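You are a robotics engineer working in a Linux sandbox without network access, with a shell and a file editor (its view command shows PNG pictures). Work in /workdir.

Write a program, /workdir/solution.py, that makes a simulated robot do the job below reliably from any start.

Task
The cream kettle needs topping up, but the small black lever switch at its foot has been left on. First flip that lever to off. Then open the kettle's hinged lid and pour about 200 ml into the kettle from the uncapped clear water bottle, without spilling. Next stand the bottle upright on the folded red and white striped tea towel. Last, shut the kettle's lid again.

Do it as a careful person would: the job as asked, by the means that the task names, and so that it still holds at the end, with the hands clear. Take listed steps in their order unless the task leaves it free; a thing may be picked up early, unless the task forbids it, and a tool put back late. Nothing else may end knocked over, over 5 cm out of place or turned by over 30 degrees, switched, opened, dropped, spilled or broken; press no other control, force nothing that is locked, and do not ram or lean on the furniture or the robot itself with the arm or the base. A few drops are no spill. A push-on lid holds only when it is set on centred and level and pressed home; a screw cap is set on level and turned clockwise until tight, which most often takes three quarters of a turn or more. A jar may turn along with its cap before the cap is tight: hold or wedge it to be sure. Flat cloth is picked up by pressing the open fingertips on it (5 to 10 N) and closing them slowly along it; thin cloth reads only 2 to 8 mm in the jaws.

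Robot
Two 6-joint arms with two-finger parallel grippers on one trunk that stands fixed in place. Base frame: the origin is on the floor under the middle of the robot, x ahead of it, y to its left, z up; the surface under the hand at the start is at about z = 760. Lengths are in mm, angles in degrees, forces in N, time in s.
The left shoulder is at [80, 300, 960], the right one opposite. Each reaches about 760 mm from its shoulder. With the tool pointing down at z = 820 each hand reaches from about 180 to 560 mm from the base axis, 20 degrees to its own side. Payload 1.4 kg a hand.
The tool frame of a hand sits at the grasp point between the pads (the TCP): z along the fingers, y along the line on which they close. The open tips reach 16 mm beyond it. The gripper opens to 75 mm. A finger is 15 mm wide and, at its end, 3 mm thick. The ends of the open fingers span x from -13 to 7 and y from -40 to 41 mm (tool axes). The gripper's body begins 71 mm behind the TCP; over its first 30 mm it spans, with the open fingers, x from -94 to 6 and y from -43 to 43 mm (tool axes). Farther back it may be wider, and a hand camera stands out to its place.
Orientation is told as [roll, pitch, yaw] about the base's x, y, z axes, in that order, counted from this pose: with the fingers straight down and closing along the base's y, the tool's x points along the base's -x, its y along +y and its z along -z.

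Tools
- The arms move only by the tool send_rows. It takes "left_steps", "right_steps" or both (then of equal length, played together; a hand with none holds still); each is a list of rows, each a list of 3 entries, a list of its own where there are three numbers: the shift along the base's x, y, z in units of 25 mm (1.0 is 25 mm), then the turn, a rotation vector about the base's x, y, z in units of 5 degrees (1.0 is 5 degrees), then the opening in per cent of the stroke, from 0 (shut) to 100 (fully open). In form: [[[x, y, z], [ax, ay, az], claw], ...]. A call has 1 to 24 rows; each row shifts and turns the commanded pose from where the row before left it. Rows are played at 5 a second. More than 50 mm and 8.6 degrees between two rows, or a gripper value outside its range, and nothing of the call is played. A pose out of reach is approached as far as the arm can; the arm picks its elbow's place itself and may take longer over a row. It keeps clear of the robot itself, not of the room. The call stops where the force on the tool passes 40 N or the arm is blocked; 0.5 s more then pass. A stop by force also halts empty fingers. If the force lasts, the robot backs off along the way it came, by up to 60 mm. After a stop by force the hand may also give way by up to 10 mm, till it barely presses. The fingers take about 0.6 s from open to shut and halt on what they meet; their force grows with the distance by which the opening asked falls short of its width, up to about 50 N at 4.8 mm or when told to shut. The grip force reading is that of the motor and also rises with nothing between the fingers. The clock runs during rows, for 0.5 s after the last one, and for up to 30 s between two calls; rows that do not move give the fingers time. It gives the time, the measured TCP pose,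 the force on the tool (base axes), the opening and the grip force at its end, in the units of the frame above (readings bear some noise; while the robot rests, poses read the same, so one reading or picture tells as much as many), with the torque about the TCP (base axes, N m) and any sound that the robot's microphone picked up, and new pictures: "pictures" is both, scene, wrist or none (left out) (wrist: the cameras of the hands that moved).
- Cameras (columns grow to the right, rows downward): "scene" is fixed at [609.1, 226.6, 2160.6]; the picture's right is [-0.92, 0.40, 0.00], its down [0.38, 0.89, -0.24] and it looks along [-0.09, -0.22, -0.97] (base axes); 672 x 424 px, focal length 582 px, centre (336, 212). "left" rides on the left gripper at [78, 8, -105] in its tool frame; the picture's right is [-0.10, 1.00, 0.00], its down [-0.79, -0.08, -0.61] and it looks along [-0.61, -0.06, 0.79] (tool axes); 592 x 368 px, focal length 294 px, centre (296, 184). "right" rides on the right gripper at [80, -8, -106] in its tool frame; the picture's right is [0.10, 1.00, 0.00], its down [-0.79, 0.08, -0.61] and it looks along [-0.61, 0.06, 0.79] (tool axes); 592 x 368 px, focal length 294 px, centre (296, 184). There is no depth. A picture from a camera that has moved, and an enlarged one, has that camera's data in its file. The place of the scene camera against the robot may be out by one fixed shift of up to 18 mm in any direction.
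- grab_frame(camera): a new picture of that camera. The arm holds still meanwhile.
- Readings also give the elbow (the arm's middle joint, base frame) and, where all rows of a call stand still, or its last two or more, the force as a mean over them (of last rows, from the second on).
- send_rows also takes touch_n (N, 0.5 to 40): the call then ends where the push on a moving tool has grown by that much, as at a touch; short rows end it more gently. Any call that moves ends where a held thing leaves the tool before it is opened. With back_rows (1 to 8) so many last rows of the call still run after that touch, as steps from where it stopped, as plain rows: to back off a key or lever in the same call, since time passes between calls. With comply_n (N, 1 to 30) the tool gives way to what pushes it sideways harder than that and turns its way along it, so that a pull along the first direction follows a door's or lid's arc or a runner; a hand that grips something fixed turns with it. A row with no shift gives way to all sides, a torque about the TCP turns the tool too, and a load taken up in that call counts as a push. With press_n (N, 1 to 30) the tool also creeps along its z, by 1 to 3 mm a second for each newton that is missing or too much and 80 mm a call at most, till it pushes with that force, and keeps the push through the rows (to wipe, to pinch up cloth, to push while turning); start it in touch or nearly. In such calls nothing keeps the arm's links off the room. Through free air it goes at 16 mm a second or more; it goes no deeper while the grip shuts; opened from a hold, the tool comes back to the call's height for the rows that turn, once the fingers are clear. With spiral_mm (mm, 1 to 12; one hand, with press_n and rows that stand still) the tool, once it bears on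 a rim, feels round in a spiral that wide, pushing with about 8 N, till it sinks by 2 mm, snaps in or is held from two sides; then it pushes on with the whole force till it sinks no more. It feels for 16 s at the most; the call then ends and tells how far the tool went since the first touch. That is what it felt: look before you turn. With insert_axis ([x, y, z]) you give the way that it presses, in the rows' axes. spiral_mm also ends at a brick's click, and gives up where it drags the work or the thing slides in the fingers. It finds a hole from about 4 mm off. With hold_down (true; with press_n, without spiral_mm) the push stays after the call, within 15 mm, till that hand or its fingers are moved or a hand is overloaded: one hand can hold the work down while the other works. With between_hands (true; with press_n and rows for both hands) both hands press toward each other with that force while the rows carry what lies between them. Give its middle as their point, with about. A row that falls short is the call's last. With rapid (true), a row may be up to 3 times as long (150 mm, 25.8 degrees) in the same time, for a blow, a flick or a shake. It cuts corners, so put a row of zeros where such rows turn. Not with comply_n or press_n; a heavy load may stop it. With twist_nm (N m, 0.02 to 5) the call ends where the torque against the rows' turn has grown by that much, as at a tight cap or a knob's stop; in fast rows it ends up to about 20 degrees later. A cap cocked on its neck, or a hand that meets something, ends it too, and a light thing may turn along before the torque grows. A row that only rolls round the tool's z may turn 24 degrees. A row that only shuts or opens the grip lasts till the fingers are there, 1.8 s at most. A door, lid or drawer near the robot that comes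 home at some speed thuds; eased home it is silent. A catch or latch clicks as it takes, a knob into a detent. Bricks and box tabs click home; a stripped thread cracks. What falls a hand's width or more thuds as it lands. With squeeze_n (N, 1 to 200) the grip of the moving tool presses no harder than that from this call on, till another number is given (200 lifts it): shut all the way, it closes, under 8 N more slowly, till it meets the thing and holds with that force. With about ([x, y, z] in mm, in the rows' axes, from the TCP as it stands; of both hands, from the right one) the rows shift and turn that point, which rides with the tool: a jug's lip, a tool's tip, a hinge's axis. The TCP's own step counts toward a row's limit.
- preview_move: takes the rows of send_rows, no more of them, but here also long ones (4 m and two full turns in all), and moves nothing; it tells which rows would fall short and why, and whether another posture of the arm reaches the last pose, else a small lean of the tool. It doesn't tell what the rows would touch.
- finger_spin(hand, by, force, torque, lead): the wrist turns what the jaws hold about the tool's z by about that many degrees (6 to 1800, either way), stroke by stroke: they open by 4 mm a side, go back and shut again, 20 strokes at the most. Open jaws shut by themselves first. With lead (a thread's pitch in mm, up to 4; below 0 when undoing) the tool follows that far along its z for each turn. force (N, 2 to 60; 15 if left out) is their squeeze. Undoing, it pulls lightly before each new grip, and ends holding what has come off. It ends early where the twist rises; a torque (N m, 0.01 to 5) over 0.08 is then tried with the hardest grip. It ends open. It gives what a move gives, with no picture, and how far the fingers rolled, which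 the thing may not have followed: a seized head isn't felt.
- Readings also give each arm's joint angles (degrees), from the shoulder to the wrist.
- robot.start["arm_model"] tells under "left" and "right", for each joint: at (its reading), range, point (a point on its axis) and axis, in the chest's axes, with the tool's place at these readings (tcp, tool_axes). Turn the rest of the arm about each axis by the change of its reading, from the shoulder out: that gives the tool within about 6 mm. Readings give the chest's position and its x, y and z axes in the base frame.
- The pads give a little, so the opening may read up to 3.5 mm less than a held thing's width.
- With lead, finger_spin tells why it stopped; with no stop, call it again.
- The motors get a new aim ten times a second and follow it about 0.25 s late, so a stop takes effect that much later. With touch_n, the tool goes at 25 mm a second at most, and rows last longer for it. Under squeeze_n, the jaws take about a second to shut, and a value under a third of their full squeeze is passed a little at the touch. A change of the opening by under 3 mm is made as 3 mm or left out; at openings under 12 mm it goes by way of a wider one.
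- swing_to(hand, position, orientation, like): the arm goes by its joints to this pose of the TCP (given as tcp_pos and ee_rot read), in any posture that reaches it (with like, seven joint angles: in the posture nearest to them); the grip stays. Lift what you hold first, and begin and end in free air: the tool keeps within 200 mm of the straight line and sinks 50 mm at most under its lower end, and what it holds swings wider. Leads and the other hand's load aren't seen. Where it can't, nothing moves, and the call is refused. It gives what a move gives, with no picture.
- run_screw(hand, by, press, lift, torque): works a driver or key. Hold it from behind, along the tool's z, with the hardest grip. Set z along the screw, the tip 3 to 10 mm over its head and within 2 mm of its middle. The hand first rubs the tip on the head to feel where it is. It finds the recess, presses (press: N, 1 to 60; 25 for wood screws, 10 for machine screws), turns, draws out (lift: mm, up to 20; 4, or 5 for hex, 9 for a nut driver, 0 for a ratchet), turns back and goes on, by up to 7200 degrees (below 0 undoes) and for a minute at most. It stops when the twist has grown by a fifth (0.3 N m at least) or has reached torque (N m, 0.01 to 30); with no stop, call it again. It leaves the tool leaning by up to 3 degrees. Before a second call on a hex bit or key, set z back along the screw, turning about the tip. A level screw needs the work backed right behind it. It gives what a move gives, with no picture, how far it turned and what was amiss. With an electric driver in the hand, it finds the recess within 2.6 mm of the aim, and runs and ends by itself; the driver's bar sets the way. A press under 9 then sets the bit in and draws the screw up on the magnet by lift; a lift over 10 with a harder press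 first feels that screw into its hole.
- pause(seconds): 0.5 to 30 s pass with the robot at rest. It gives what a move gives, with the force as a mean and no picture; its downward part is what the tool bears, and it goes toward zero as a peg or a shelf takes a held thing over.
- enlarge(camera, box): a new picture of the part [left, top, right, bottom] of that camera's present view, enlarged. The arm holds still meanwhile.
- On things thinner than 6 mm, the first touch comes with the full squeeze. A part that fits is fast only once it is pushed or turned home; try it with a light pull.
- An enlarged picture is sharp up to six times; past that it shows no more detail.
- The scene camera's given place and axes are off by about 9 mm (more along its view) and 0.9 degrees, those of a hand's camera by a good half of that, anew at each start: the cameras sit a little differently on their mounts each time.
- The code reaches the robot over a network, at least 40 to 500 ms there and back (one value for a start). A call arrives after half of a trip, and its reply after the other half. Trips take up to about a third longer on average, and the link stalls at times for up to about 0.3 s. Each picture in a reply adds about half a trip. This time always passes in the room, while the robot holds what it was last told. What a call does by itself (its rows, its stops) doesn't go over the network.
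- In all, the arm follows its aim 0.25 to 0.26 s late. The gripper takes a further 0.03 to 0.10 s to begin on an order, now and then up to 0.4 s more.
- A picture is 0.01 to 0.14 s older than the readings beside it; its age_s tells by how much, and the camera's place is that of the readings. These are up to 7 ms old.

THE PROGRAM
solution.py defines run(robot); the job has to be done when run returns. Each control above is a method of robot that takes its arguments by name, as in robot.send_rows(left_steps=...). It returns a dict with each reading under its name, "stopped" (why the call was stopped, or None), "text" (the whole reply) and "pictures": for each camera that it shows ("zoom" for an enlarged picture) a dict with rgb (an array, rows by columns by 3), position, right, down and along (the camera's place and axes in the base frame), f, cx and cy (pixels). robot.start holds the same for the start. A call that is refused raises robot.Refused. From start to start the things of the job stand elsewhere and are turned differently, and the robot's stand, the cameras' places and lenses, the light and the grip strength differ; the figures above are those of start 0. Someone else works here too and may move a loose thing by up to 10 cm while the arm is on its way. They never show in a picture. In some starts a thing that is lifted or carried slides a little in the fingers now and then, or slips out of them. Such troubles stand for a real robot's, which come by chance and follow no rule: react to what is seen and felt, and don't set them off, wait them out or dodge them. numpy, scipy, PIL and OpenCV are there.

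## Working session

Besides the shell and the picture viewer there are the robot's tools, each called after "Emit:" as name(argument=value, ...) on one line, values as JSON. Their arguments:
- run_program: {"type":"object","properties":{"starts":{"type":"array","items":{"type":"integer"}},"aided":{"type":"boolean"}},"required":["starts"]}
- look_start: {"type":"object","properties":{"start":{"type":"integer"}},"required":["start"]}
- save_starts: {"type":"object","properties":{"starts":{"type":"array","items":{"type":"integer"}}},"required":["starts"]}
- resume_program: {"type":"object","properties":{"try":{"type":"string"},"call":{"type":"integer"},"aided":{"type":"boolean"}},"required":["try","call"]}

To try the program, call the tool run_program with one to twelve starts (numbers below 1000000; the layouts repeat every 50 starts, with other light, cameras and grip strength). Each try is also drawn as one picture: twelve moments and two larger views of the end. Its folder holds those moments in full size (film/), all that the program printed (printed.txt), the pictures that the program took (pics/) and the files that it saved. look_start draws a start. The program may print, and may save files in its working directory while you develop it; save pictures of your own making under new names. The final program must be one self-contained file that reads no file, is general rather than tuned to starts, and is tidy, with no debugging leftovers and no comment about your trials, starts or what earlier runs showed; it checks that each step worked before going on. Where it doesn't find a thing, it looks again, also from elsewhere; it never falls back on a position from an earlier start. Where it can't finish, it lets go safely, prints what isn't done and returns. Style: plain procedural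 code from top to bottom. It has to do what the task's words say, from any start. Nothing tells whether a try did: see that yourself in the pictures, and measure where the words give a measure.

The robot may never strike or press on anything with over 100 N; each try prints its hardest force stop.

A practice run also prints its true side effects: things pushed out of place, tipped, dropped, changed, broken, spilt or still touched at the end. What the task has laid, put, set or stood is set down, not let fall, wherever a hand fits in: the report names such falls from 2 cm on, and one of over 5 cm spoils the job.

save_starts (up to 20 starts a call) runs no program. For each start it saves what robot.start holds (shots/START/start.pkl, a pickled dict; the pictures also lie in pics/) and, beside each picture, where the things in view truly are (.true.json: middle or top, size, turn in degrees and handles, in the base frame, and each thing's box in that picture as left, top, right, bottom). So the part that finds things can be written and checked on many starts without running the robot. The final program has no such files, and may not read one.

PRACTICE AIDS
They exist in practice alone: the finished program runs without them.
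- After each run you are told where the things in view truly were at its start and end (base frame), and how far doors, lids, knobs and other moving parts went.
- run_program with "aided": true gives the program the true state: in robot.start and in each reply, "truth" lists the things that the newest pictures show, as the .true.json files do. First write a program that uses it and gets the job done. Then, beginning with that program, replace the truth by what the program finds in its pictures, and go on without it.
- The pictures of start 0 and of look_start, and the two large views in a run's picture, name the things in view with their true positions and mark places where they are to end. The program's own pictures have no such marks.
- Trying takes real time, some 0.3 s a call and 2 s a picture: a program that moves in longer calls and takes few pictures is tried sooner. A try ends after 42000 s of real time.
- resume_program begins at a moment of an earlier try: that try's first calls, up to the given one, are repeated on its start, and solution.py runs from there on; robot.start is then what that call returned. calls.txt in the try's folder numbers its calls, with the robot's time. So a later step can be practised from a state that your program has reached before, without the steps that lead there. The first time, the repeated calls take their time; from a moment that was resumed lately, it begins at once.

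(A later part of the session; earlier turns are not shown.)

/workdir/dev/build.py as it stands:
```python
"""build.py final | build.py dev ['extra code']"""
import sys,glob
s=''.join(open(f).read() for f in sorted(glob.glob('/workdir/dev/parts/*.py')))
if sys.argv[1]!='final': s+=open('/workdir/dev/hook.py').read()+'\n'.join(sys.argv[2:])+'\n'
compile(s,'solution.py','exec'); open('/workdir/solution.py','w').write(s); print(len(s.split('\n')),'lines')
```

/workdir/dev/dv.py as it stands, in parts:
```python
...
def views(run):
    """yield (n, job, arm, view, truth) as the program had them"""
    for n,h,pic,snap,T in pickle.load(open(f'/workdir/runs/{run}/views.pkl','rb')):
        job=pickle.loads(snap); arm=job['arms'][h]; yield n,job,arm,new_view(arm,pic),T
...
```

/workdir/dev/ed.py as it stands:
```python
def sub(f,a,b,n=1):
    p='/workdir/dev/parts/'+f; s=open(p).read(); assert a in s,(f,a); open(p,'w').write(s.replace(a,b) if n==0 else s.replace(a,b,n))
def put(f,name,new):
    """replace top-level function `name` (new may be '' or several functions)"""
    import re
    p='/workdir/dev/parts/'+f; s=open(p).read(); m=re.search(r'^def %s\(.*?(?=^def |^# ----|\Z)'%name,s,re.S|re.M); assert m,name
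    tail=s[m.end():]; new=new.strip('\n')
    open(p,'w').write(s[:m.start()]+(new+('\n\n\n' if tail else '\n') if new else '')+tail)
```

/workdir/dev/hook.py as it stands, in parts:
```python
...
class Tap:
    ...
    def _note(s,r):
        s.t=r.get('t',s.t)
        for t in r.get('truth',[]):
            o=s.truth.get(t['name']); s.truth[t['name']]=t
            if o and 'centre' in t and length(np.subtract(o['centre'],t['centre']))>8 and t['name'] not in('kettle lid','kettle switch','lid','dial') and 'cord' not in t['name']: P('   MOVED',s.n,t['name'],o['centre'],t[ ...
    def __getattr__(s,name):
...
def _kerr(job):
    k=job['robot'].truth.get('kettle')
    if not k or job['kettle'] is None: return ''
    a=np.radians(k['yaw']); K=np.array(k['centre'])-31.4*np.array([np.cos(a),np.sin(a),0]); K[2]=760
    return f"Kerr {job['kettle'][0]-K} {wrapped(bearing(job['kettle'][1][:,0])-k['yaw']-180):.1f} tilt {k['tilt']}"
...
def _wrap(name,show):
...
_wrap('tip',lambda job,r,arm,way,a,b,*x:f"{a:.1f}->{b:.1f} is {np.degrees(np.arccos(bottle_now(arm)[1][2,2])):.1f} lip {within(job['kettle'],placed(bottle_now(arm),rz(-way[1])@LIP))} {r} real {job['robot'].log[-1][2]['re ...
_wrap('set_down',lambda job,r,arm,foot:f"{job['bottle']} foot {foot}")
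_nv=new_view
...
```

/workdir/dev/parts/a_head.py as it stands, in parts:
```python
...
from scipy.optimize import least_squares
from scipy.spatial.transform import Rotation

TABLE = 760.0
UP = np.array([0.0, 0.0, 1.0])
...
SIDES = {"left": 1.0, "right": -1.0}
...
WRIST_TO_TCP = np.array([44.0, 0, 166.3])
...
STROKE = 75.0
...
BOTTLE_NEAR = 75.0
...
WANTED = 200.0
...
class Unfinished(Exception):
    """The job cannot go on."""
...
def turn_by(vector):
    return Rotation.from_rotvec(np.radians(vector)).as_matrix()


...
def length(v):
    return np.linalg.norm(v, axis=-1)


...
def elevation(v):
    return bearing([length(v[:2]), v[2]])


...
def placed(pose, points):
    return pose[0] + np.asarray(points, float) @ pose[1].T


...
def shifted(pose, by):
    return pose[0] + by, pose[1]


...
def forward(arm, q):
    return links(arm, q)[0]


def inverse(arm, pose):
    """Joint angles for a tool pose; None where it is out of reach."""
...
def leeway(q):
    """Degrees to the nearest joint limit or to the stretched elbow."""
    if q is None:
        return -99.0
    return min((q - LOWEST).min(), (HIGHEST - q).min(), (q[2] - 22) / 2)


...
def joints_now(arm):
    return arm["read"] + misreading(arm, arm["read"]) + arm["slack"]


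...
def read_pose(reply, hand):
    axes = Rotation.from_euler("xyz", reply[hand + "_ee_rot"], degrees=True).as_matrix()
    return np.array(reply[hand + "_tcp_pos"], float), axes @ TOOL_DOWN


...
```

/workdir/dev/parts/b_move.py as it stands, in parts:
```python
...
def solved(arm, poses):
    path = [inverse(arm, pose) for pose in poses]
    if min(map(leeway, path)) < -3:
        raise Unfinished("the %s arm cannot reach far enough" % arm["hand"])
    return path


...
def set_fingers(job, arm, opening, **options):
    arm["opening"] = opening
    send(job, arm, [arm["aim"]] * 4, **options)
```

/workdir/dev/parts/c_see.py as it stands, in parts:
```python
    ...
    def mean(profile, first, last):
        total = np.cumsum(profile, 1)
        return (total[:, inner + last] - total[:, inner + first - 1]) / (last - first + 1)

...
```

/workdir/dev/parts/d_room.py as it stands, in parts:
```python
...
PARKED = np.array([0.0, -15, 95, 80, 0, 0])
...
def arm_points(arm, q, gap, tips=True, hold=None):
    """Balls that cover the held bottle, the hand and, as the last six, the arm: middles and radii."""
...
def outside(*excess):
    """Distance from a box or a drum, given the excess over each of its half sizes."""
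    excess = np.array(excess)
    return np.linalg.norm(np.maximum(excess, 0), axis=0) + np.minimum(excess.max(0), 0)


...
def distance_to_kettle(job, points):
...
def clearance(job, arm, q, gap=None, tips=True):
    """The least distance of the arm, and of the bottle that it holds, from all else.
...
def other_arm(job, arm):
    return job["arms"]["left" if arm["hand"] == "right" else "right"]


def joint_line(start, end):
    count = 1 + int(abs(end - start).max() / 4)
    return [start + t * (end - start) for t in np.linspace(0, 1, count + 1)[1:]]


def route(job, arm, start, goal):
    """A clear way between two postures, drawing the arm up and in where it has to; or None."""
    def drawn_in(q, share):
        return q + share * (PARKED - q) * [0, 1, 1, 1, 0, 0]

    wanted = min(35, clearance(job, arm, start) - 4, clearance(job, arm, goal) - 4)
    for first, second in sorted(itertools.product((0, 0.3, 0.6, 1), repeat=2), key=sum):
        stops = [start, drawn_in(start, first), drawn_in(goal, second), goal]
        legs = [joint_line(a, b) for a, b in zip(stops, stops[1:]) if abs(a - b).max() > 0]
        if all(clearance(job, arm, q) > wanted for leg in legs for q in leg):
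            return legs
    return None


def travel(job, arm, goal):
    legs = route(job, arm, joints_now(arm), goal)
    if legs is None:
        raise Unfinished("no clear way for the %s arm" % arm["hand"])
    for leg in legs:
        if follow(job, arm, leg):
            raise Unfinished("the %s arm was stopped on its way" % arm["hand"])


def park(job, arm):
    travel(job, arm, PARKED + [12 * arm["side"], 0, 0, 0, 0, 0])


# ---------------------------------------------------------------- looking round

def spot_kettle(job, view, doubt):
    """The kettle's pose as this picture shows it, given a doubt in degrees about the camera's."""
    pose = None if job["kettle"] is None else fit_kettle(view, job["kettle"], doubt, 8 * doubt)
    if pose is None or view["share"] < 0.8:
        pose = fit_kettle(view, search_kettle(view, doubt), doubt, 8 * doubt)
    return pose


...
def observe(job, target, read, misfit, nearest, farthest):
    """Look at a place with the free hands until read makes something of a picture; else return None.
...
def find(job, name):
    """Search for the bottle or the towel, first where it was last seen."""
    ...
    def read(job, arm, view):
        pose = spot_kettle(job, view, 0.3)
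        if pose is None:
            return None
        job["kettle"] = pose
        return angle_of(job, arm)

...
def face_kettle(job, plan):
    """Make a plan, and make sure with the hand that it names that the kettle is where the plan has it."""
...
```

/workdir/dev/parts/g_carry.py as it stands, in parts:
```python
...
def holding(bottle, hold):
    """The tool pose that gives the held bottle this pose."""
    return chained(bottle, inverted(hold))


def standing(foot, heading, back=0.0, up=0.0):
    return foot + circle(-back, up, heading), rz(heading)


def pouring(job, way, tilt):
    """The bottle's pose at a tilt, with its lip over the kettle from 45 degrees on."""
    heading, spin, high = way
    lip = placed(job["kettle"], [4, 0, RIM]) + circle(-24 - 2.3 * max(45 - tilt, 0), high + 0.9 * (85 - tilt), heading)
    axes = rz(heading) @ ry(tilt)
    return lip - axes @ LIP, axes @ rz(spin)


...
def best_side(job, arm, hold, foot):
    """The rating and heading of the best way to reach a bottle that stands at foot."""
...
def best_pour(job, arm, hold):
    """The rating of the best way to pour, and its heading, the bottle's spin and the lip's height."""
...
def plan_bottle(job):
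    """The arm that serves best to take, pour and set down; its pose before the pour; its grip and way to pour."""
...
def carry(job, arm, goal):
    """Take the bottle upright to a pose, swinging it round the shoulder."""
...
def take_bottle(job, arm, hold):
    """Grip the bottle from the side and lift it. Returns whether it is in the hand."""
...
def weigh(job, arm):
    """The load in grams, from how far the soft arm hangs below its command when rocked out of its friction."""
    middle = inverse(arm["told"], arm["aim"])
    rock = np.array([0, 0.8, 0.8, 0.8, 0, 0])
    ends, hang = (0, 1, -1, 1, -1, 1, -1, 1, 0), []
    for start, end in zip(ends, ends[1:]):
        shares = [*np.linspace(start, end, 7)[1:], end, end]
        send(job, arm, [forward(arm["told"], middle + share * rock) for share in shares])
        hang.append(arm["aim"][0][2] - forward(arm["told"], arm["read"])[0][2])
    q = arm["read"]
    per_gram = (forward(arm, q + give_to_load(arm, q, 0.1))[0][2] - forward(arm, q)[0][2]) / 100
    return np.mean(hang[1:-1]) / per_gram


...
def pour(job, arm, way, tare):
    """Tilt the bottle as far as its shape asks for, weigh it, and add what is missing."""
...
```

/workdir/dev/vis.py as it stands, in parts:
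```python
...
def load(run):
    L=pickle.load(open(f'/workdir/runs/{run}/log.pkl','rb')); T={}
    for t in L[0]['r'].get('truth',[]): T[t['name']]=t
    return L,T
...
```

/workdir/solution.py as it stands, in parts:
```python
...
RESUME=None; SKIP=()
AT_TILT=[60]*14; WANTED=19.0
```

```bash
cd /workdir/dev; sed -i "s/and 'cord' not in t\['name'\]: P/and 'cord' not in t['name'] and not (t['name']=='water bottle' and _job and any(a['hold'] is not None for a in _job[0]['arms'].values())): P/" hook.py
grep -v MOVED ../runs/023_start1/out.txt | tail -8 | cut -c1-170; for s in 12 26; do echo; grep -v "MOVED\|set_fing" ../runs/023_start$s/out.txt | cut -c1-150; done
cat > t31.py <<'E'
from dv import *
run,h=sys.argv[1:3]; ranges=eval(sys.argv[3])
L=pickle.load(open(f'/workdir/runs/{run}/log.pkl','rb')); told=dict(root=np.array([60,300*SIDES[h],960.]),tcp=WRIST_TO_TCP)
aim=read_pose(L[0][2],h); np.set_printoptions(precision=2)
for n,(name,kw,r) in enumerate(L):
    if name=='send_rows' and h+'_steps' in kw:
        for row in kw[h+'_steps']: aim=aim[0]+25*np.array(row[0]),turn_by(5*np.array(row[1]))@aim[1]
        if any(a<n<=b for a,b in ranges):
            p=read_pose(r,h); q=inverse(told,p); print(n,q.round(1),inverse(told,aim)-q,aim[0]-p[0],r[h+'_ft_force'],r[h+'_wrist_torque'])
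E
python3 t31.py 023_start1 right "[(170,178),(198,206),(215,223),(233,241)]"
```

```text
251-259   624 weigh 486
259-260   624 check_hold [82.   3.  32.2] [-52.8  -0.  -22.2] Berr [7.7 1.9 0.4] tilt 0.4/2 gap 56.0
166-260   624 fill_kettle =====
260-267   643 find towel [ 376.5 -162.   777. ] true [386.0, -161.0, 768.0]
269-270   650 check_hold [82.1  3.3 32.1] [-52.8  -0.  -22.2] Berr [0.  6.2 4.3] tilt 0.3/2 gap 55.7
267-277   666 set_down [ 383.3 -159.   781.2] foot [ 376.5 -162.   777. ]
277-278   666 sight_bottle True Berr [3.  6.5 2.1] tilt 0.0/0
calls 281 real 805 cpu 21

  6- 24    62 study_kettle left 6 Kerr [ 0.7 -2.9 -0.4] -1.1 tilt 0 off [ 0.   0.1  0.1  3.2 -1.1 -0.9]
 24- 47   124 study_kettle right 6 Kerr [ 5.3 -4.2  0.7] -1.0 tilt 0 off [ 0.  -0.4  0.2 -2.8 -2.7 -3.9]
 47- 74   171 find bottle [496.9 290.6 760. ] true [500.0, 289.0, 866.0]
 74- 85   200 find towel [367.8 -30.9 777. ] true [371.0, -29.0, 768.0]
 85-108   266 study_kettle left 12 Kerr [-2.  -1.6 -0.7] 0.2 tilt 0 off [ 0.   0.2 -0.4  3.5 -1.1 -0.9]
108-133   330 study_kettle right 12 Kerr [ 5.8 -1.1  0.7] -0.6 tilt 0 off [-0.  -0.3 -0.3 -2.7 -2.7 -3.9]
  0-133   330 survey =====
133-133   330 plan_hook ('right', (20, 33, -90))
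133-141   345 sight_kettle right [ 47.  40. 113. -37. -50. -51.] Kerr [6.7 0.7 0.3] -1.1 tilt 0
   ! 151 send_rows None ['heard: click']
162-163   386 lever_angle ('left', 1.0, 0.0, 'Kerr [-1.4 -3.1 -1.3] 0.4 tilt 0')
133-165   393 switch_off =====
165-165   393 plan_knob ('right', -80)
165-168   398 sight_kettle right [ 31.  20. 115.  -9.  -8.  11.] Kerr [ 8.2 -2.3  1.6] -1.0 tilt 0
168-175   410 grip_knob (True, 21.3)
175-175   410 knob_held_at (array([0.1, 2.1]), 21.3)
176-176   413 knob_held_at (array([0.9, 2.5]), 21.7)
177-177   415 knob_held_at (array([1. , 2.5]), 21.7)
178-178   417 knob_held_at (array([1.7, 4.4]), 21.7)
179-179   420 knob_held_at (array([1.8, 5.9]), 21.3)
180-180   422 knob_held_at (array([2.1, 7. ]), 20.9)
181-181   424 knob_held_at (array([8.6, 8.6]), 20.5)
190-190   457 knob_held_at (array([79.7,  3.7]), 21.3)
198-199   477 lid_angle ('right', 80.0, 82.0, 'Kerr [ 5.3 -1.5  0.1] -0.5 tilt 0')
165-200   482 open_lid =====
200-200   482 plan_bottle ('left', array([86.5,  0. , 27.5]), array([279.5,  90. ,  75. ]))
200-203   490 sight_kettle left [-46.  33.  91.   6.  39. -29.] Kerr [ 0.1  0.  -0.8] 1.3 tilt 0
205-213   513 weigh 14
calls 217 real 540 cpu 24

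  6- 18    51 study_kettle left 6 Kerr [ 5.3 -1.  -0.1] 0.5 tilt 0 off [ 0.   0.1  0.2  2.5  1.8 -0.1]
 18- 40   116 study_kettle right 6 Kerr [ 1.5 -0.7  0.8] -0.3 tilt 0 off [-0.  -0.8  0.  -4.9 -1.4 -2.6]
 40- 53   143 find bottle [361.1  43.2 760. ] true [354.0, 46.0, 866.0]
 53- 56   156 find towel [ 376.8 -156.7  777. ] true [371.0, -162.0, 768.0]
 56- 79   220 study_kettle left 12 Kerr [ 2.7  1.1 -0.1] 0.7 tilt 0 off [ 0.   0.2 -1.3  3.5  1.9 -0.5]
 79-103   291 study_kettle right 12 Kerr [4.4 0.5 0.2] -0.5 tilt 0 off [-0.  -0.6  0.1 -4.7 -1.3 -2.1]
  0-103   291 survey =====
103-103   291 plan_hook ('right', (20, 33, -90))
103-110   304 sight_kettle right [ 35.  37. 124. -49. -39. -60.] Kerr [ 4.   1.1 -0.6] -1.3 tilt 0
   ! 120 send_rows None ['heard: click']
131-132   351 lever_angle ('left', 3.0, 0.0, 'Kerr [ 3.4  0.8 -2.5] 1.0 tilt 0')
103-134   359 switch_off =====
134-134   359 plan_knob ('right', -80)
134-136   364 sight_kettle right [ 17.  19. 116.  -7.   3.   1.] Kerr [5.1 1.9 1.1] -0.7 tilt 0
136-145   382 grip_knob (True, 21.4)
145-145   382 knob_held_at (array([1. , 1.9]), 21.4)
146-146   384 knob_held_at (array([1.6, 2.6]), 21.4)
147-147   386 knob_held_at (array([2.8, 2. ]), 21.4)
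148-148   389 knob_held_at (array([2.8, 5. ]), 21.4)
149-149   391 knob_held_at (array([3.3, 6. ]), 21.1)
150-150   393 knob_held_at (array([4. , 5.8]), 20.8)
151-151   396 knob_held_at (array([11. ,  6.7]), 20.8)
161-161   434 knob_held_at (array([81.3,  2.6]), 21.8)
169-170   454 lid_angle ('right', 86.0, 82.0, 'Kerr [ 9.1  1.6 -1.5] 1.2 tilt 0')
134-171   460 open_lid =====
171-171   460 plan_bottle ('right', array([86.5,  0. , 27.5]), array([293.2,  90. ,  75. ]))
171-173   466 sight_kettle right [17. 22. 91. 29.  3.  1.] Kerr [5.  0.4 0.1] -1.3 tilt 0
175-183   492 weigh 6
calls 188 real 531 cpu 21
171 [ 37.5  38.5  78.7  -0.2 -31.2  13.6] [-0.26  0.61  0.03  0.58  0.31 -0.1 ] [ 0.06 -2.55 -8.43] [-2.5, -0.7, 0.6] [-0.01, -0.03, 0.01]
172 [ 37.4  38.4  77.4  -1.1 -31.1  13.5] [-0.24 -0.92 -0.28 -0.12  0.24 -0.  ] [ 1.69 -1.16 11.86] [-0.2, -0.2, -1.3] [-0.03, 0.06, -0.06]
173 [ 37.5  38.5  78.7  -0.6 -31.2  13.4] [-0.3   0.64  0.05  1.    0.33  0.11] [ -0.64  -3.25 -10.23] [0.3, 1.0, 1.0] [-0.01, 0.03, -0.03]
174 [ 37.4  38.4  77.6  -1.3 -31.2  13.3] [-0.25 -0.93 -0.5   0.12  0.28  0.13] [ 1.89 -0.96 12.96] [-1.4, -0.8, -2.5] [-0.03, 0.01, 0.02]
175 [ 37.4  38.6  79.   -0.6 -31.1  13.2] [-0.17  0.54 -0.32  1.05  0.19  0.24] [-0.34 -1.75 -6.53] [-1.2, -1.0, 0.8] [-0.02, -0.01, -0.01]
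176 [ 37.4  38.4  78.   -1.5 -31.   13.4] [-0.16 -0.94 -0.84  0.36  0.17  0.08] [ 1.89 -0.16 14.76] [1.6, 1.4, -1.7] [-0.08, 0.04, 0.02]
177 [ 37.3  38.4  78.8  -0.6 -31.   13.2] [-0.15  0.69 -0.04  0.99  0.1   0.23] [-1.04 -2.25 -9.93] [0.1, 0.4, 1.9] [-0.06, -0.01, -0.02]
178 [ 37.4  38.4  78.4  -0.9 -31.   13.3] [-0.21 -0.11 -0.46  0.51  0.12  0.16] [ 1.29 -1.29  2.9 ] [0.9, 0.9, 0.0] [-0.01, 0.0, 0.0]
199 [ 37.   38.1  78.4   3.1 -30.6  14.5] [-0.29 -1.   -1.03 -3.54 -0.1  -0.15] [10.95  3.91 29.04] [-1.0, -0.6, -2.7] [-0.01, -0.06, -0.03]
200 [ 37.   38.   77.3   1.9 -30.2  14.3] [-0.32 -2.47 -1.5  -3.94 -0.46  0.02] [11.08  2.51 50.21] [0.4, 0.0, -5.2] [-0.02, 0.03, 0.05]
201 [ 36.9  38.2  78.    3.  -30.1  14.3] [-0.18 -1.01 -0.64 -3.41 -0.63  0.01] [ 9.35  2.51 26.24] [-1.4, -0.5, -2.6] [0.0, -0.08, -0.01]
202 [ 36.9  38.1  77.4   2.3 -30.1  14.4] [-0.26 -2.58 -1.58 -4.3  -0.62 -0.1 ] [11.78  3.21 53.11] [-1.1, -0.2, -6.6] [-0.03, -0.03, 0.02]
203 [ 37.   38.3  77.9   3.4 -30.2  14.4] [-0.28 -1.12 -0.45 -3.77 -0.47 -0.03] [ 9.95  2.21 26.94] [-0.8, -0.2, -2.9] [-0.02, -0.02, -0.04]
204 [ 36.9  38.2  77.2   2.5 -30.1  14.4] [-0.22 -2.66 -1.4  -4.54 -0.56 -0.07] [11.48  3.71 53.31] [-0.8, -0.5, -6.7] [0.04, 0.01, 0.06]
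205 [ 36.9  38.3  78.2   3.1 -30.   14.3] [-0.18 -1.1  -0.78 -3.51 -0.67  0.03] [ 9.95  2.91 28.54] [-1.2, -0.2, -2.8] [0.02, -0.13, 0.01]
206 [ 36.9  38.3  78.    3.1 -30.2  14.4] [-0.23 -1.95 -1.41 -4.26 -0.51 -0.08] [12.39  4.43 44.47] [-1.0, -1.2, -5.4] [-0.02, 0.01, 0.03]
216 [ 37.3  37.5  77.6   3.1 -30.6  14.4] [-0.06 -1.16 -0.89 -3.54 -0.57 -0.03] [ 8.96  4.09 30.21] [-2.3, -2.0, -4.2] [0.06, -0.04, 0.04]
217 [ 37.2  37.4  76.7   2.5 -30.5  14.4] [-0.02 -2.72 -1.54 -4.56 -0.64 -0.02] [ 9.67  5.02 55.47] [-0.3, -0.3, -6.5] [0.02, 0.02, -0.01]
218 [ 37.3  37.5  77.5   2.8 -30.6  14.3] [-0.07 -1.15 -0.79 -3.28 -0.6   0.06] [ 8.26  3.39 28.61] [0.4, -0.1, -2.8] [0.01, -0.02, -0.02]
219 [ 37.2  37.4  76.5   2.3 -30.4  14.4] [ 0.01 -2.7  -1.35 -4.39 -0.74 -0.04] [ 8.77  4.42 53.27] [1.2, 0.8, -5.4] [-0.05, 0.0, -0.01]
220 [ 37.3  37.6  77.4   3.3 -30.6  14.4] [-0.1  -1.28 -0.61 -3.83 -0.55 -0.06] [ 8.96  3.59 30.21] [-0.7, 0.0, -2.1] [0.01, -0.08, 0.03]
221 [ 37.3  37.6  76.9   2.2 -30.7  14.4] [-0.09 -2.85 -1.71 -4.31 -0.48 -0.08] [ 9.87  4.72 57.17] [-0.7, -0.4, -6.6] [-0.02, 0.02, 0.0]
222 [ 37.3  37.5  77.7   3.2 -30.6  14.3] [-0.11 -1.18 -0.96 -3.68 -0.53  0.04] [ 9.66  4.19 31.41] [-0.7, 0.4, -2.2] [-0.02, -0.03, 0.0]
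223 [ 37.3  37.5  77.7   2.5 -30.6  14.3] [-0.11 -2.   -1.7  -3.81 -0.56  0.02] [10.64  4.87 46.24] [-0.4, 0.5, -3.6] [-0.01, 0.06, 0.0]
234 [ 37.   37.8  77.3   4.1 -30.   14.8] [-0.03 -1.84 -0.53 -3.47 -0.59 -0.18] [ 7.77  3.34 34.12] [1.2, -0.7, -2.9] [0.04, 0.02, 0.07]
235 [ 37.   37.6  76.4   3.4 -29.9  14.8] [ 0.01 -3.24 -1.24 -4.44 -0.75 -0.19] [ 8.7   4.13 58.08] [0.4, -0.1, -6.7] [0.0, 0.0, 0.0]
236 [ 37.   37.6  77.3   4.4 -30.   14.6] [-0.04 -1.6  -0.54 -3.78 -0.66 -0.02] [ 8.57  3.74 32.82] [0.1, -0.1, -3.2] [0.06, -0.06, 0.02]
237 [ 37.   37.5  76.5   3.4 -29.9  14.5] [ 0.04 -3.14 -1.31 -4.38 -0.7   0.07] [ 8.6   4.73 57.28] [-0.1, -0.5, -6.9] [0.0, 0.03, 0.0]
238 [ 37.   37.6  77.5   4.  -30.   14.5] [ 0.01 -1.59 -0.71 -3.39 -0.65  0.11] [ 7.97  4.04 32.72] [1.6, 0.4, -2.1] [0.04, -0.04, -0.01]
239 [ 37.   37.3  76.8   3.1 -29.9  14.6] [ 0.03 -2.86 -1.62 -4.11 -0.69 -0.01] [ 9.    4.93 55.88] [2.4, 1.7, -5.9] [0.01, -0.01, -0.01]
240 [ 37.   37.4  77.4   4.2 -30.   14.6] [-0.04 -1.41 -0.57 -3.61 -0.62  0.02] [ 8.27  3.74 30.52] [-0.4, -0.2, -2.6] [0.01, -0.05, 0.05]
241 [ 37.   37.3  77.5   3.6 -29.9  14.5] [ 0.02 -2.15 -1.49 -3.85 -0.7   0.07] [ 9.81  5.36 46.21] [1.3, 1.5, -5.3] [0.0, 0.01, -0.01]
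```

```bash
cd /workdir/dev; cat > t32.py <<'E'
from dv import *
def last_job(run):
    V=pickle.load(open(f'/workdir/runs/{run}/views.pkl','rb')); job=pickle.loads(V[-1][3]); L=pickle.load(open(f'/workdir/runs/{run}/log.pkl','rb'))
    r=[x[2] for x in L if 'left_tcp_pos' in x[2]]
    return job,r,L
def parts(job,arm,q):
    points, radii = arm_points(arm, q, arm["opening"], True, arm["hold"]); x,y,z=points.T
    u,v,w=(points-job['bottle']).T
    places = [job["kettle"][0], job["bottle"], job["towel"]]
    room=[z-TABLE-200]+[radius - length((points - place)[:, :2]) for place, radius in zip(places, (310, 250, 250))]
    th,sz=other_arm(job,arm)['resting']
    return np.round([(outside(abs(x - 47) - 123, abs(y) - 430, abs(z - 828) - 28)-radii).min(),(distance_to_kettle(job,points)-radii).min(),(np.minimum(outside(np.hypot(u, v) - 32, w - 150), outside(np.hypot(u, v) - 18, w - 213))-radii).min(),np.max(room,0)[:-6].min(),(z-radii).min()-TABLE-12,(length(points[:,None]-th)-radii[:,None]-sz).min()-25])
if __name__=='__main__':
  for s,h in ((1,'right'),(12,'left'),(26,'right')):
    job,r,L=last_job(f'023_start{s}'); arm=job['arms'][h]
    if s==1: a=joints_now(arm); b=PARKED+[-12,0,0,0,0,0]
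    else:
        _,p,(hold,way)=plan_bottle(job); a=inverse(arm,p); hd=best_side(job,arm,hold,job['bottle'])[1]; b=inverse(arm,holding(standing(job['bottle'],hd,BOTTLE_NEAR,15),hold))
    print(s,a,b,forward(arm,a)[0],forward(arm,b)[0]); t=time.time(); [clearance(job,arm,a) for _ in range(100)]; print('ms',(time.time()-t)*10)
    for q in [a]+joint_line(a,b)[::3]: print('  ',q.round(),forward(arm,q)[0].round(),parts(job,arm,q))
E
python3 t32.py
```

```text
1 [-11.1  -0.8 150.   -8.   60.9 -47.9] [-12. -15.  95.  80.   0.   0.] [ 353.  -222.8  886.7] [ 266.9 -342.1 1078.5]
ms 0.3641700744628906
   [-11.  -1. 150.  -8.  61. -48.] [ 353. -223.  887.] [ 85. 176.  31.  31.  58. 479.]
   [-11.  -1. 147.  -4.  58. -46.] [ 358. -229.  890.] [ 83. 176.  28.  26.  66. 478.]
   [-11.  -3. 140.   8.  50. -39.] [ 369. -248.  906.] [ 83. 185.  27.  12.  95. 475.]
   [-11.  -5. 132.  20.  42. -33.] [ 372. -266.  926.] [101. 207.  37.   1. 131. 473.]
   [-12.  -7. 125.  32.  33. -26.] [ 367. -284.  951.] [122. 226.  56.  11. 155. 471.]
   [-12.  -9. 117.  44.  25. -20.] [ 354. -300.  980.] [151. 233.  83.  31. 184. 469.]
   [-12. -11. 110.  56.  17. -13.] [ 332. -316. 1012.] [186. 245. 104.  46. 216. 467.]
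   [-12. -13. 102.  68.   8.  -7.] [ 303. -330. 1045.] [201. 268. 134.  64. 252. 465.]
   [-12. -15.  95.  80.   0.   0.] [ 267. -342. 1079.] [200. 300. 172. 101. 284. 463.]
12 [-24.7  30.2  87.1  -3.5  31.9 -13.1] [ 20.1   9.7 155.3 -46.4 -44.4  20.9] [ 636.2  132.2 1001.3] [434.  324.  865.6]
ms 0.3742218017578125
   [-25.  30.  87.  -4.  32. -13.] [ 636.  132. 1001.] [182.  30. 114.  92. 168. 362.]
   [-22.  29.  90.  -6.  28. -11.] [636. 147. 991.] [183.  38.  98. 101. 160. 382.]
   [-16.  26. 101. -12.  17.  -6.] [628. 192. 961.] [186.  80.  44.  93. 134. 433.]
   [ -9.  23. 111. -19.   5.  -1.] [608. 233. 933.] [189. 122.  -8. 105. 111. 472.]
   [ -2.  20. 121. -25.  -6.   4.] [579. 268. 910.] [192. 169.  -6. 137.  89. 493.]
   [  4.  17. 131. -31. -18.   9.] [542. 296. 891.] [194. 215.  -0. 130.  69. 500.]
   [ 11.  14. 142. -38. -29.  14.] [498. 315. 877.] [175. 248. -14.  83.  52. 505.]
   [ 18.  11. 152. -44. -41.  19.] [450. 323. 868.] [134. 278.  18.  40.  37. 506.]
26 [31.1 41.6 70.9 -2.3 -7.4  2.7] [ 41.6  13.7 156.6 -60.    9.8  -3.6] [612.5  28.4 999.6] [317.3 -12.9 865.6]
ms 0.3865981101989746
   [31. 42. 71. -2. -7.  3.] [ 612.   28. 1000.] [170.  32.  92.  92. 167. 264.]
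   [32. 40. 75. -5. -7.  2.] [603.  32. 992.] [172.  36.  83.  87. 159. 258.]
   [ 33.  37.  86. -13.  -4.   2.] [573.  39. 969.] [177.  58.  55.  85. 136. 241.]
   [ 34.  33.  98. -21.  -2.   1.] [538.  41. 947.] [182.  86.  38.  77. 114. 232.]
   [ 36.  29. 110. -29.   0.  -0.] [499.  39. 926.] [186. 112.  26. 113.  94. 230.]
   [ 37.  25. 122. -36.   3.  -1.] [457.  33. 907.] [156. 139. -11. 110.  75. 229.]
   [ 39.  21. 133. -44.   5.  -2.] [412.  22. 891.] [116. 171. -16. 120.  58. 234.]
   [ 40.  18. 145. -52.   7.  -3.] [365.   7. 877.] [ 76. 204. -17. 102.  44. 253.]
   [ 42.  14. 157. -60.  10.  -4.] [317. -13. 866.] [ 35. 238.  35.  73.  33. 281.]
```

```bash
cd /workdir/dev; python3 - <<'E'
from ed import *
D='d_room.py'
put(D,'route','''
def route(job, arm, start, goal):
    """A short clear way between two postures, in legs; or None. Only near its ends may it come close to things."""
    ends = np.array([start, goal])
    room = np.array([clearance(job, arm, q) for q in ends])

    def clear(q):
        return clearance(job, arm, q) > min(35, (room - 4 + abs(q - ends).max(1) / 3).min())

    drawn_in = [q + share * (PARKED - q) * [0, 1, 1, 1, 0, 0] for q in ends for share in (0, 0, 0.3, 0.6, 1)]
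    scattered = drawn_in + np.random.default_rng(0).normal(size=(16, 10, 6)) * [10, 12, 16, 20, 14, 8]
    stops = np.array([start, goal] + [q for q in np.vstack([drawn_in, *scattered]) if leeway(q) > 4 and clear(q)])
    cost = length(stops[:, None] - stops) + 25
    for _ in range(1200):
        onward = dijkstra(cost, indices=1, return_predecessors=True)[1]
        if onward[0] < 0:
            break
        order = [0]
        while order[-1] != 1:
            order.append(onward[order[-1]])
        legs = {(a, b): joint_line(stops[a], stops[b]) for a, b in zip(order, order[1:])}
        blocked = [pair for pair, leg in legs.items() if not all(map(clear, leg))]
        if not blocked:
            return list(legs.values())
        for a, b in blocked:
            cost[a, b] = cost[b, a] = np.inf
    return None
''')
sub('a_head.py','from scipy.spatial','from scipy.sparse.csgraph import dijkstra\nfrom scipy.spatial')
G='g_carry.py'
sub(G,'rock = np.array([0, 0.8, 0.8, 0.8, 0, 0])','rock = np.array([0, 2.2, -2.0, 1.5, 0, 0])')
sub(G,'ends, hang = (0, 1, -1, 1, -1, 1, -1, 1, 0), []','ends, hang = (0, *(1, -1) * 4, 0), []')
sub(G,'np.mean(hang[1:-1])','np.mean(hang[:-1])')
E
cat >> t32.py <<'E'
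    t=time.time(); legs=route(job,arm,a,b); print('route',time.time()-t)
    for leg in legs: print('  leg',leg[-1].round(),forward(arm,leg[-1])[0].round(),[round(clearance(job,arm,q)) for q in leg])
E
python3 t32.py | grep "route\|leg"
```

```text
route 1.058413028717041Traceback (most recent call last):
  File "/workdir/dev/t32.py", line 22, in <module>
    for leg in legs: print('  leg',leg[-1].round(),forward(arm,leg[-1])[0].round(),[round(clearance(job,arm,q)) for q in leg])
               ^^^^
TypeError: 'NoneType' object is not iterable
```

```bash
cd /workdir/dev; python3 - <<'E'
from ed import *
D='d_room.py'
sub(D,'''    drawn_in = [q + share * (PARKED - q) * [0, 1, 1, 1, 0, 0] for q in ends for share in (0, 0, 0.3, 0.6, 1)]
    scattered = drawn_in + np.random.default_rng(0).normal(size=(16, 10, 6)) * [10, 12, 16, 20, 14, 8]
    stops = np.array([start, goal] + [q for q in np.vstack([drawn_in, *scattered]) if leeway(q) > 4 and clear(q)])
''','''    lifted = [inverse(arm, shifted(forward(arm, q), up * UP)) for q in ends for up in (40, 90, 150, 220)]
    drawn_in = [q + share * (PARKED - q) * [0, 1, 1, 1, 0, 0] for q in ends for share in (0, 0.3, 0.6, 1)]
    scattered = drawn_in + np.random.default_rng(0).normal(size=(16, 8, 6)) * [10, 12, 16, 20, 14, 8]
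    others = [*lifted, *drawn_in, *np.vstack(scattered)]
    stops = np.array([start, goal] + [q for q in others if leeway(q) > 0 and clear(q)])
''')
sub(D,'abs(q - ends).max(1) / 3','abs(q - ends).max(1) / 4')
sub(D,'min(35, (room - 4 +','min(35, (room - 6 +')
E
python3 t32.py | grep "route\|leg"
```

```text
route 1.134242296218872Traceback (most recent call last):
  File "/workdir/dev/t32.py", line 22, in <module>
    for leg in legs: print('  leg',leg[-1].round(),forward(arm,leg[-1])[0].round(),[round(clearance(job,arm,q)) for q in leg])
               ^^^^
TypeError: 'NoneType' object is not iterable
```

```bash
cd /workdir/dev; cat > t33.py <<'E'
from t32 import *
job,r,L=last_job('023_start1'); arm=job['arms']['right']; a=joints_now(arm); print(job['bottle'],job['towel'],forward(arm,a)[1].round(2))
for up in (0,20,40,90,150,220):
    q=inverse(arm,shifted(forward(arm,a),up*UP)); print(up,q,leeway(q),parts(job,arm,q))
b=PARKED+[-12,0,0,0,0,0]; print([round(clearance(job,arm,x)) for x in joint_line(q,b)])
E
python3 t33.py
```

```text
[ 383.3 -159.   781.2] [ 376.5 -162.   777. ] [[-0.2 -0.9  0.5]
 [-0.3  0.5  0.8]
 [-0.9 -0.  -0.4]]
0 [-11.1  -0.8 150.   -8.   60.9 -47.9] 25.04153913759251 [ 85. 176.  31.  31.  58. 479.]
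20 [-11.1  -5.  147.7  -1.6  60.9 -47.9] 27.061450676230727 [ 85. 185.  31.  31.  78. 474.]
40 [-11.1  -8.4 145.    4.6  60.9 -47.9] 27.061450676230727 [ 89. 196.  31.  31.  98. 470.]
90 [-11.1 -14.3 136.9  18.6  60.9 -47.9] 27.061450676230727 [115. 211.  45.  31. 148. 463.]
150 [-11.1 -17.2 125.   33.4  60.9 -47.9] 27.061450676230727 [160. 205.  58.  34. 208. 455.]
220 [-11.1 -16.2 108.3  49.   60.9 -47.9] 27.061450676230727 [199. 215. 112.  90. 278. 445.]
[91, 92, 95, 98, 102, 106, 108, 97, 91, 90, 90, 91, 92, 95, 98, 101]
```

```bash
cd /workdir/dev; python3 - <<'E'
from ed import *
sub('d_room.py','(room - 6 + abs(q - ends).max(1) / 4).min()','(room - 5 + np.maximum(abs(q - ends).max(1) - 50, 0)).min()')
E
python3 t32.py | grep "route\|leg"; sed -n '/^def pour(/,/^def set_down/p' parts/g_carry.py
```

```text
route 0.3612022399902344
  leg [-11.  -8. 145.   5.  61. -48.] [ 353. -223.  927.] [31, 30, 31, 31]
  leg [ -8. -15. 133.  20.  65. -47.] [ 354. -198. 1011.] [31, 37, 33, 29]
  leg [-12. -15.  95.  80.   0.   0.] [ 267. -342. 1079.] [39, 40, 31, 33, 43, 34, 45, 56, 68, 80, 71, 68, 68, 75, 83, 92, 101]
route 0.8525063991546631
  leg [ 15. -17. 108.  -0. -28.  34.] [ 493.  362. 1229.] [56, 82, 63, 48, 50, 63, 71, 82, 94, 109, 127, 145, 153, 164, 175]
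  leg [ 20. -11. 146. -16. -44.  21.] [434. 324. 956.] [147, 120, 99, 74, 66, 48, 40, 28, 35, 28]
  leg [ 20.  10. 155. -46. -44.  21.] [434. 324. 866.] [29, 30, 31, 29, 30, 30, 29, 28]
route 0.7192199230194092
  leg [ 42. -17. 139. -11.  10.  -4.] [ 317.  -13. 1016.] [44, 58, 66, 59, 56, 50, 47, 48, 54, 64, 63, 55, 51, 48, 45, 51, 62]
  leg [ 42.   2. 154. -45.  10.  -4.] [317. -13. 906.] [53, 47, 43, 42, 42, 37, 34, 33, 35]
  leg [ 42.  14. 157. -60.  10.  -4.] [317. -13. 866.] [35, 34, 35, 33]
def pour(job, arm, way, tare):
    """Tilt the bottle as far as its shape asks for, weigh it, and add what is missing."""
    before = None
    for attempt in range(4):
        reach(job, arm, holding(pouring(job, way, 0), arm["hold"]), tolerance=3)
        mass = weigh(job, arm) - tare
        check_hold(job, arm)
        job["poured"] += 0 if before is None else before - mass
        missing, water, before = WANTED - job["poured"], mass - BOTTLE_MASS, mass
        if missing < 18 or water < 30 or attempt == 3:
            break
        arm["sag"] = arm["sag"] + give_to_load(arm, arm["read"], arm["load"] - mass / 1000)
        arm["load"] = mass / 1000
        brink = np.interp(water, HELD_BACK, AT_TILT) - 4
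        tilt = np.interp(water - missing - STILL_RUNNING, HELD_BACK, AT_TILT)
        if not tip(job, arm, way, 0, 55, 20):
            reach(job, arm, holding(pouring(job, way, 55), arm["hold"]), tolerance=3)
            if not tip(job, arm, way, 55, brink, 15):
                tip(job, arm, way, brink, tilt, 5.8 * 1.5 * (tilt - brink) / 22, (mass - missing) / 1000)
        tip(job, arm, way, np.degrees(np.arccos(bottle_now(arm)[1][2, 2])), 45, 45)
        tip(job, arm, way, 45, 0, 20)
    if abs(missing) > 40:
        print("About %.0f ml went into the kettle instead of %.0f." % (job["poured"], WANTED))


def fill_kettle(job):
    for _ in range(4):
        arm, (hold, way) = face_kettle(job, plan_bottle)
        travel(job, arm, solved(arm, [holding(pouring(job, way, 0), hold)])[0])
        tare = weigh(job, arm)
        try:
            if take_bottle(job, arm, hold):
                carry(job, arm, pouring(job, way, 0))
                pour(job, arm, way, tare)
                return
        except Slipped:
            set_fingers(job, arm, STROKE, squeeze_n=200)
        park(job, arm)
        find(job, "bottle")
    raise Unfinished("the bottle could not be taken")


def set_down(job, arm, foot):
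```

```bash
cd /workdir/dev; python3 - <<'E'
from ed import *
G='g_carry.py'
put(G,'fill_kettle','''
def bring_to_kettle(job, arm, way):
    """Carry the bottle to the kettle and see with the other hand that the kettle is still there."""
    for _ in range(3):
        if way is None:
            break
        carry(job, arm, pouring(job, way, 0))
        pose = observe(job, placed(job["kettle"], [0, 0, 110]), lambda job, _, view: spot_kettle(job, view, 0.3),
                       lambda sight: abs(length(sight) - 420) / 10 + abs(elevation(sight) - 20) / 2, 300, 700)
        if pose is None or length(pose[0] - job["kettle"][0]) < 20:
            return way
        job["kettle"] = pose
        way = best_pour(job, arm, arm["hold"])[1]
    raise Unfinished("the kettle has been moved out of reach")


def fill_kettle(job):
    for _ in range(4):
        find(job, "bottle")
        arm, (hold, way) = face_kettle(job, plan_bottle)
        travel(job, arm, solved(arm, [holding(pouring(job, way, 0), hold)])[0])
        tare = weigh(job, arm)
        try:
            if take_bottle(job, arm, hold):
                pour(job, arm, bring_to_kettle(job, arm, way), tare)
                return
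        except Slipped:
            set_fingers(job, arm, STROKE, squeeze_n=200)
        park(job, arm)
    raise Unfinished("the bottle could not be taken")
''')
open('dry.txt','w').write('''AT_TILT=[60]*14; WANTED=19.0
_w=weigh
def weigh(job,arm):
    r=_w(job,arm)
    if arm['hold'] is not None: job['weighed']=job.get('weighed',-1)+1; r-=19*job['weighed']
    return r
''')
s=open('hook.py').read()
s=s.replace("_wrap('set_down'","_wrap('bring_to_kettle',lambda job,r,*a:f\"{np.array(r)} {_kerr(job)}\")\n_wrap('set_down'")
open('hook.py','w').write(s)
E
python3 build.py dev "$(cat dry.txt)" "
_so=switch_off
def switch_off(job):
    examine(job, circle(110, 32, LEVER_BEARING), (45,195), lever_angle); _so(job)"
```

```text
1636 lines
```

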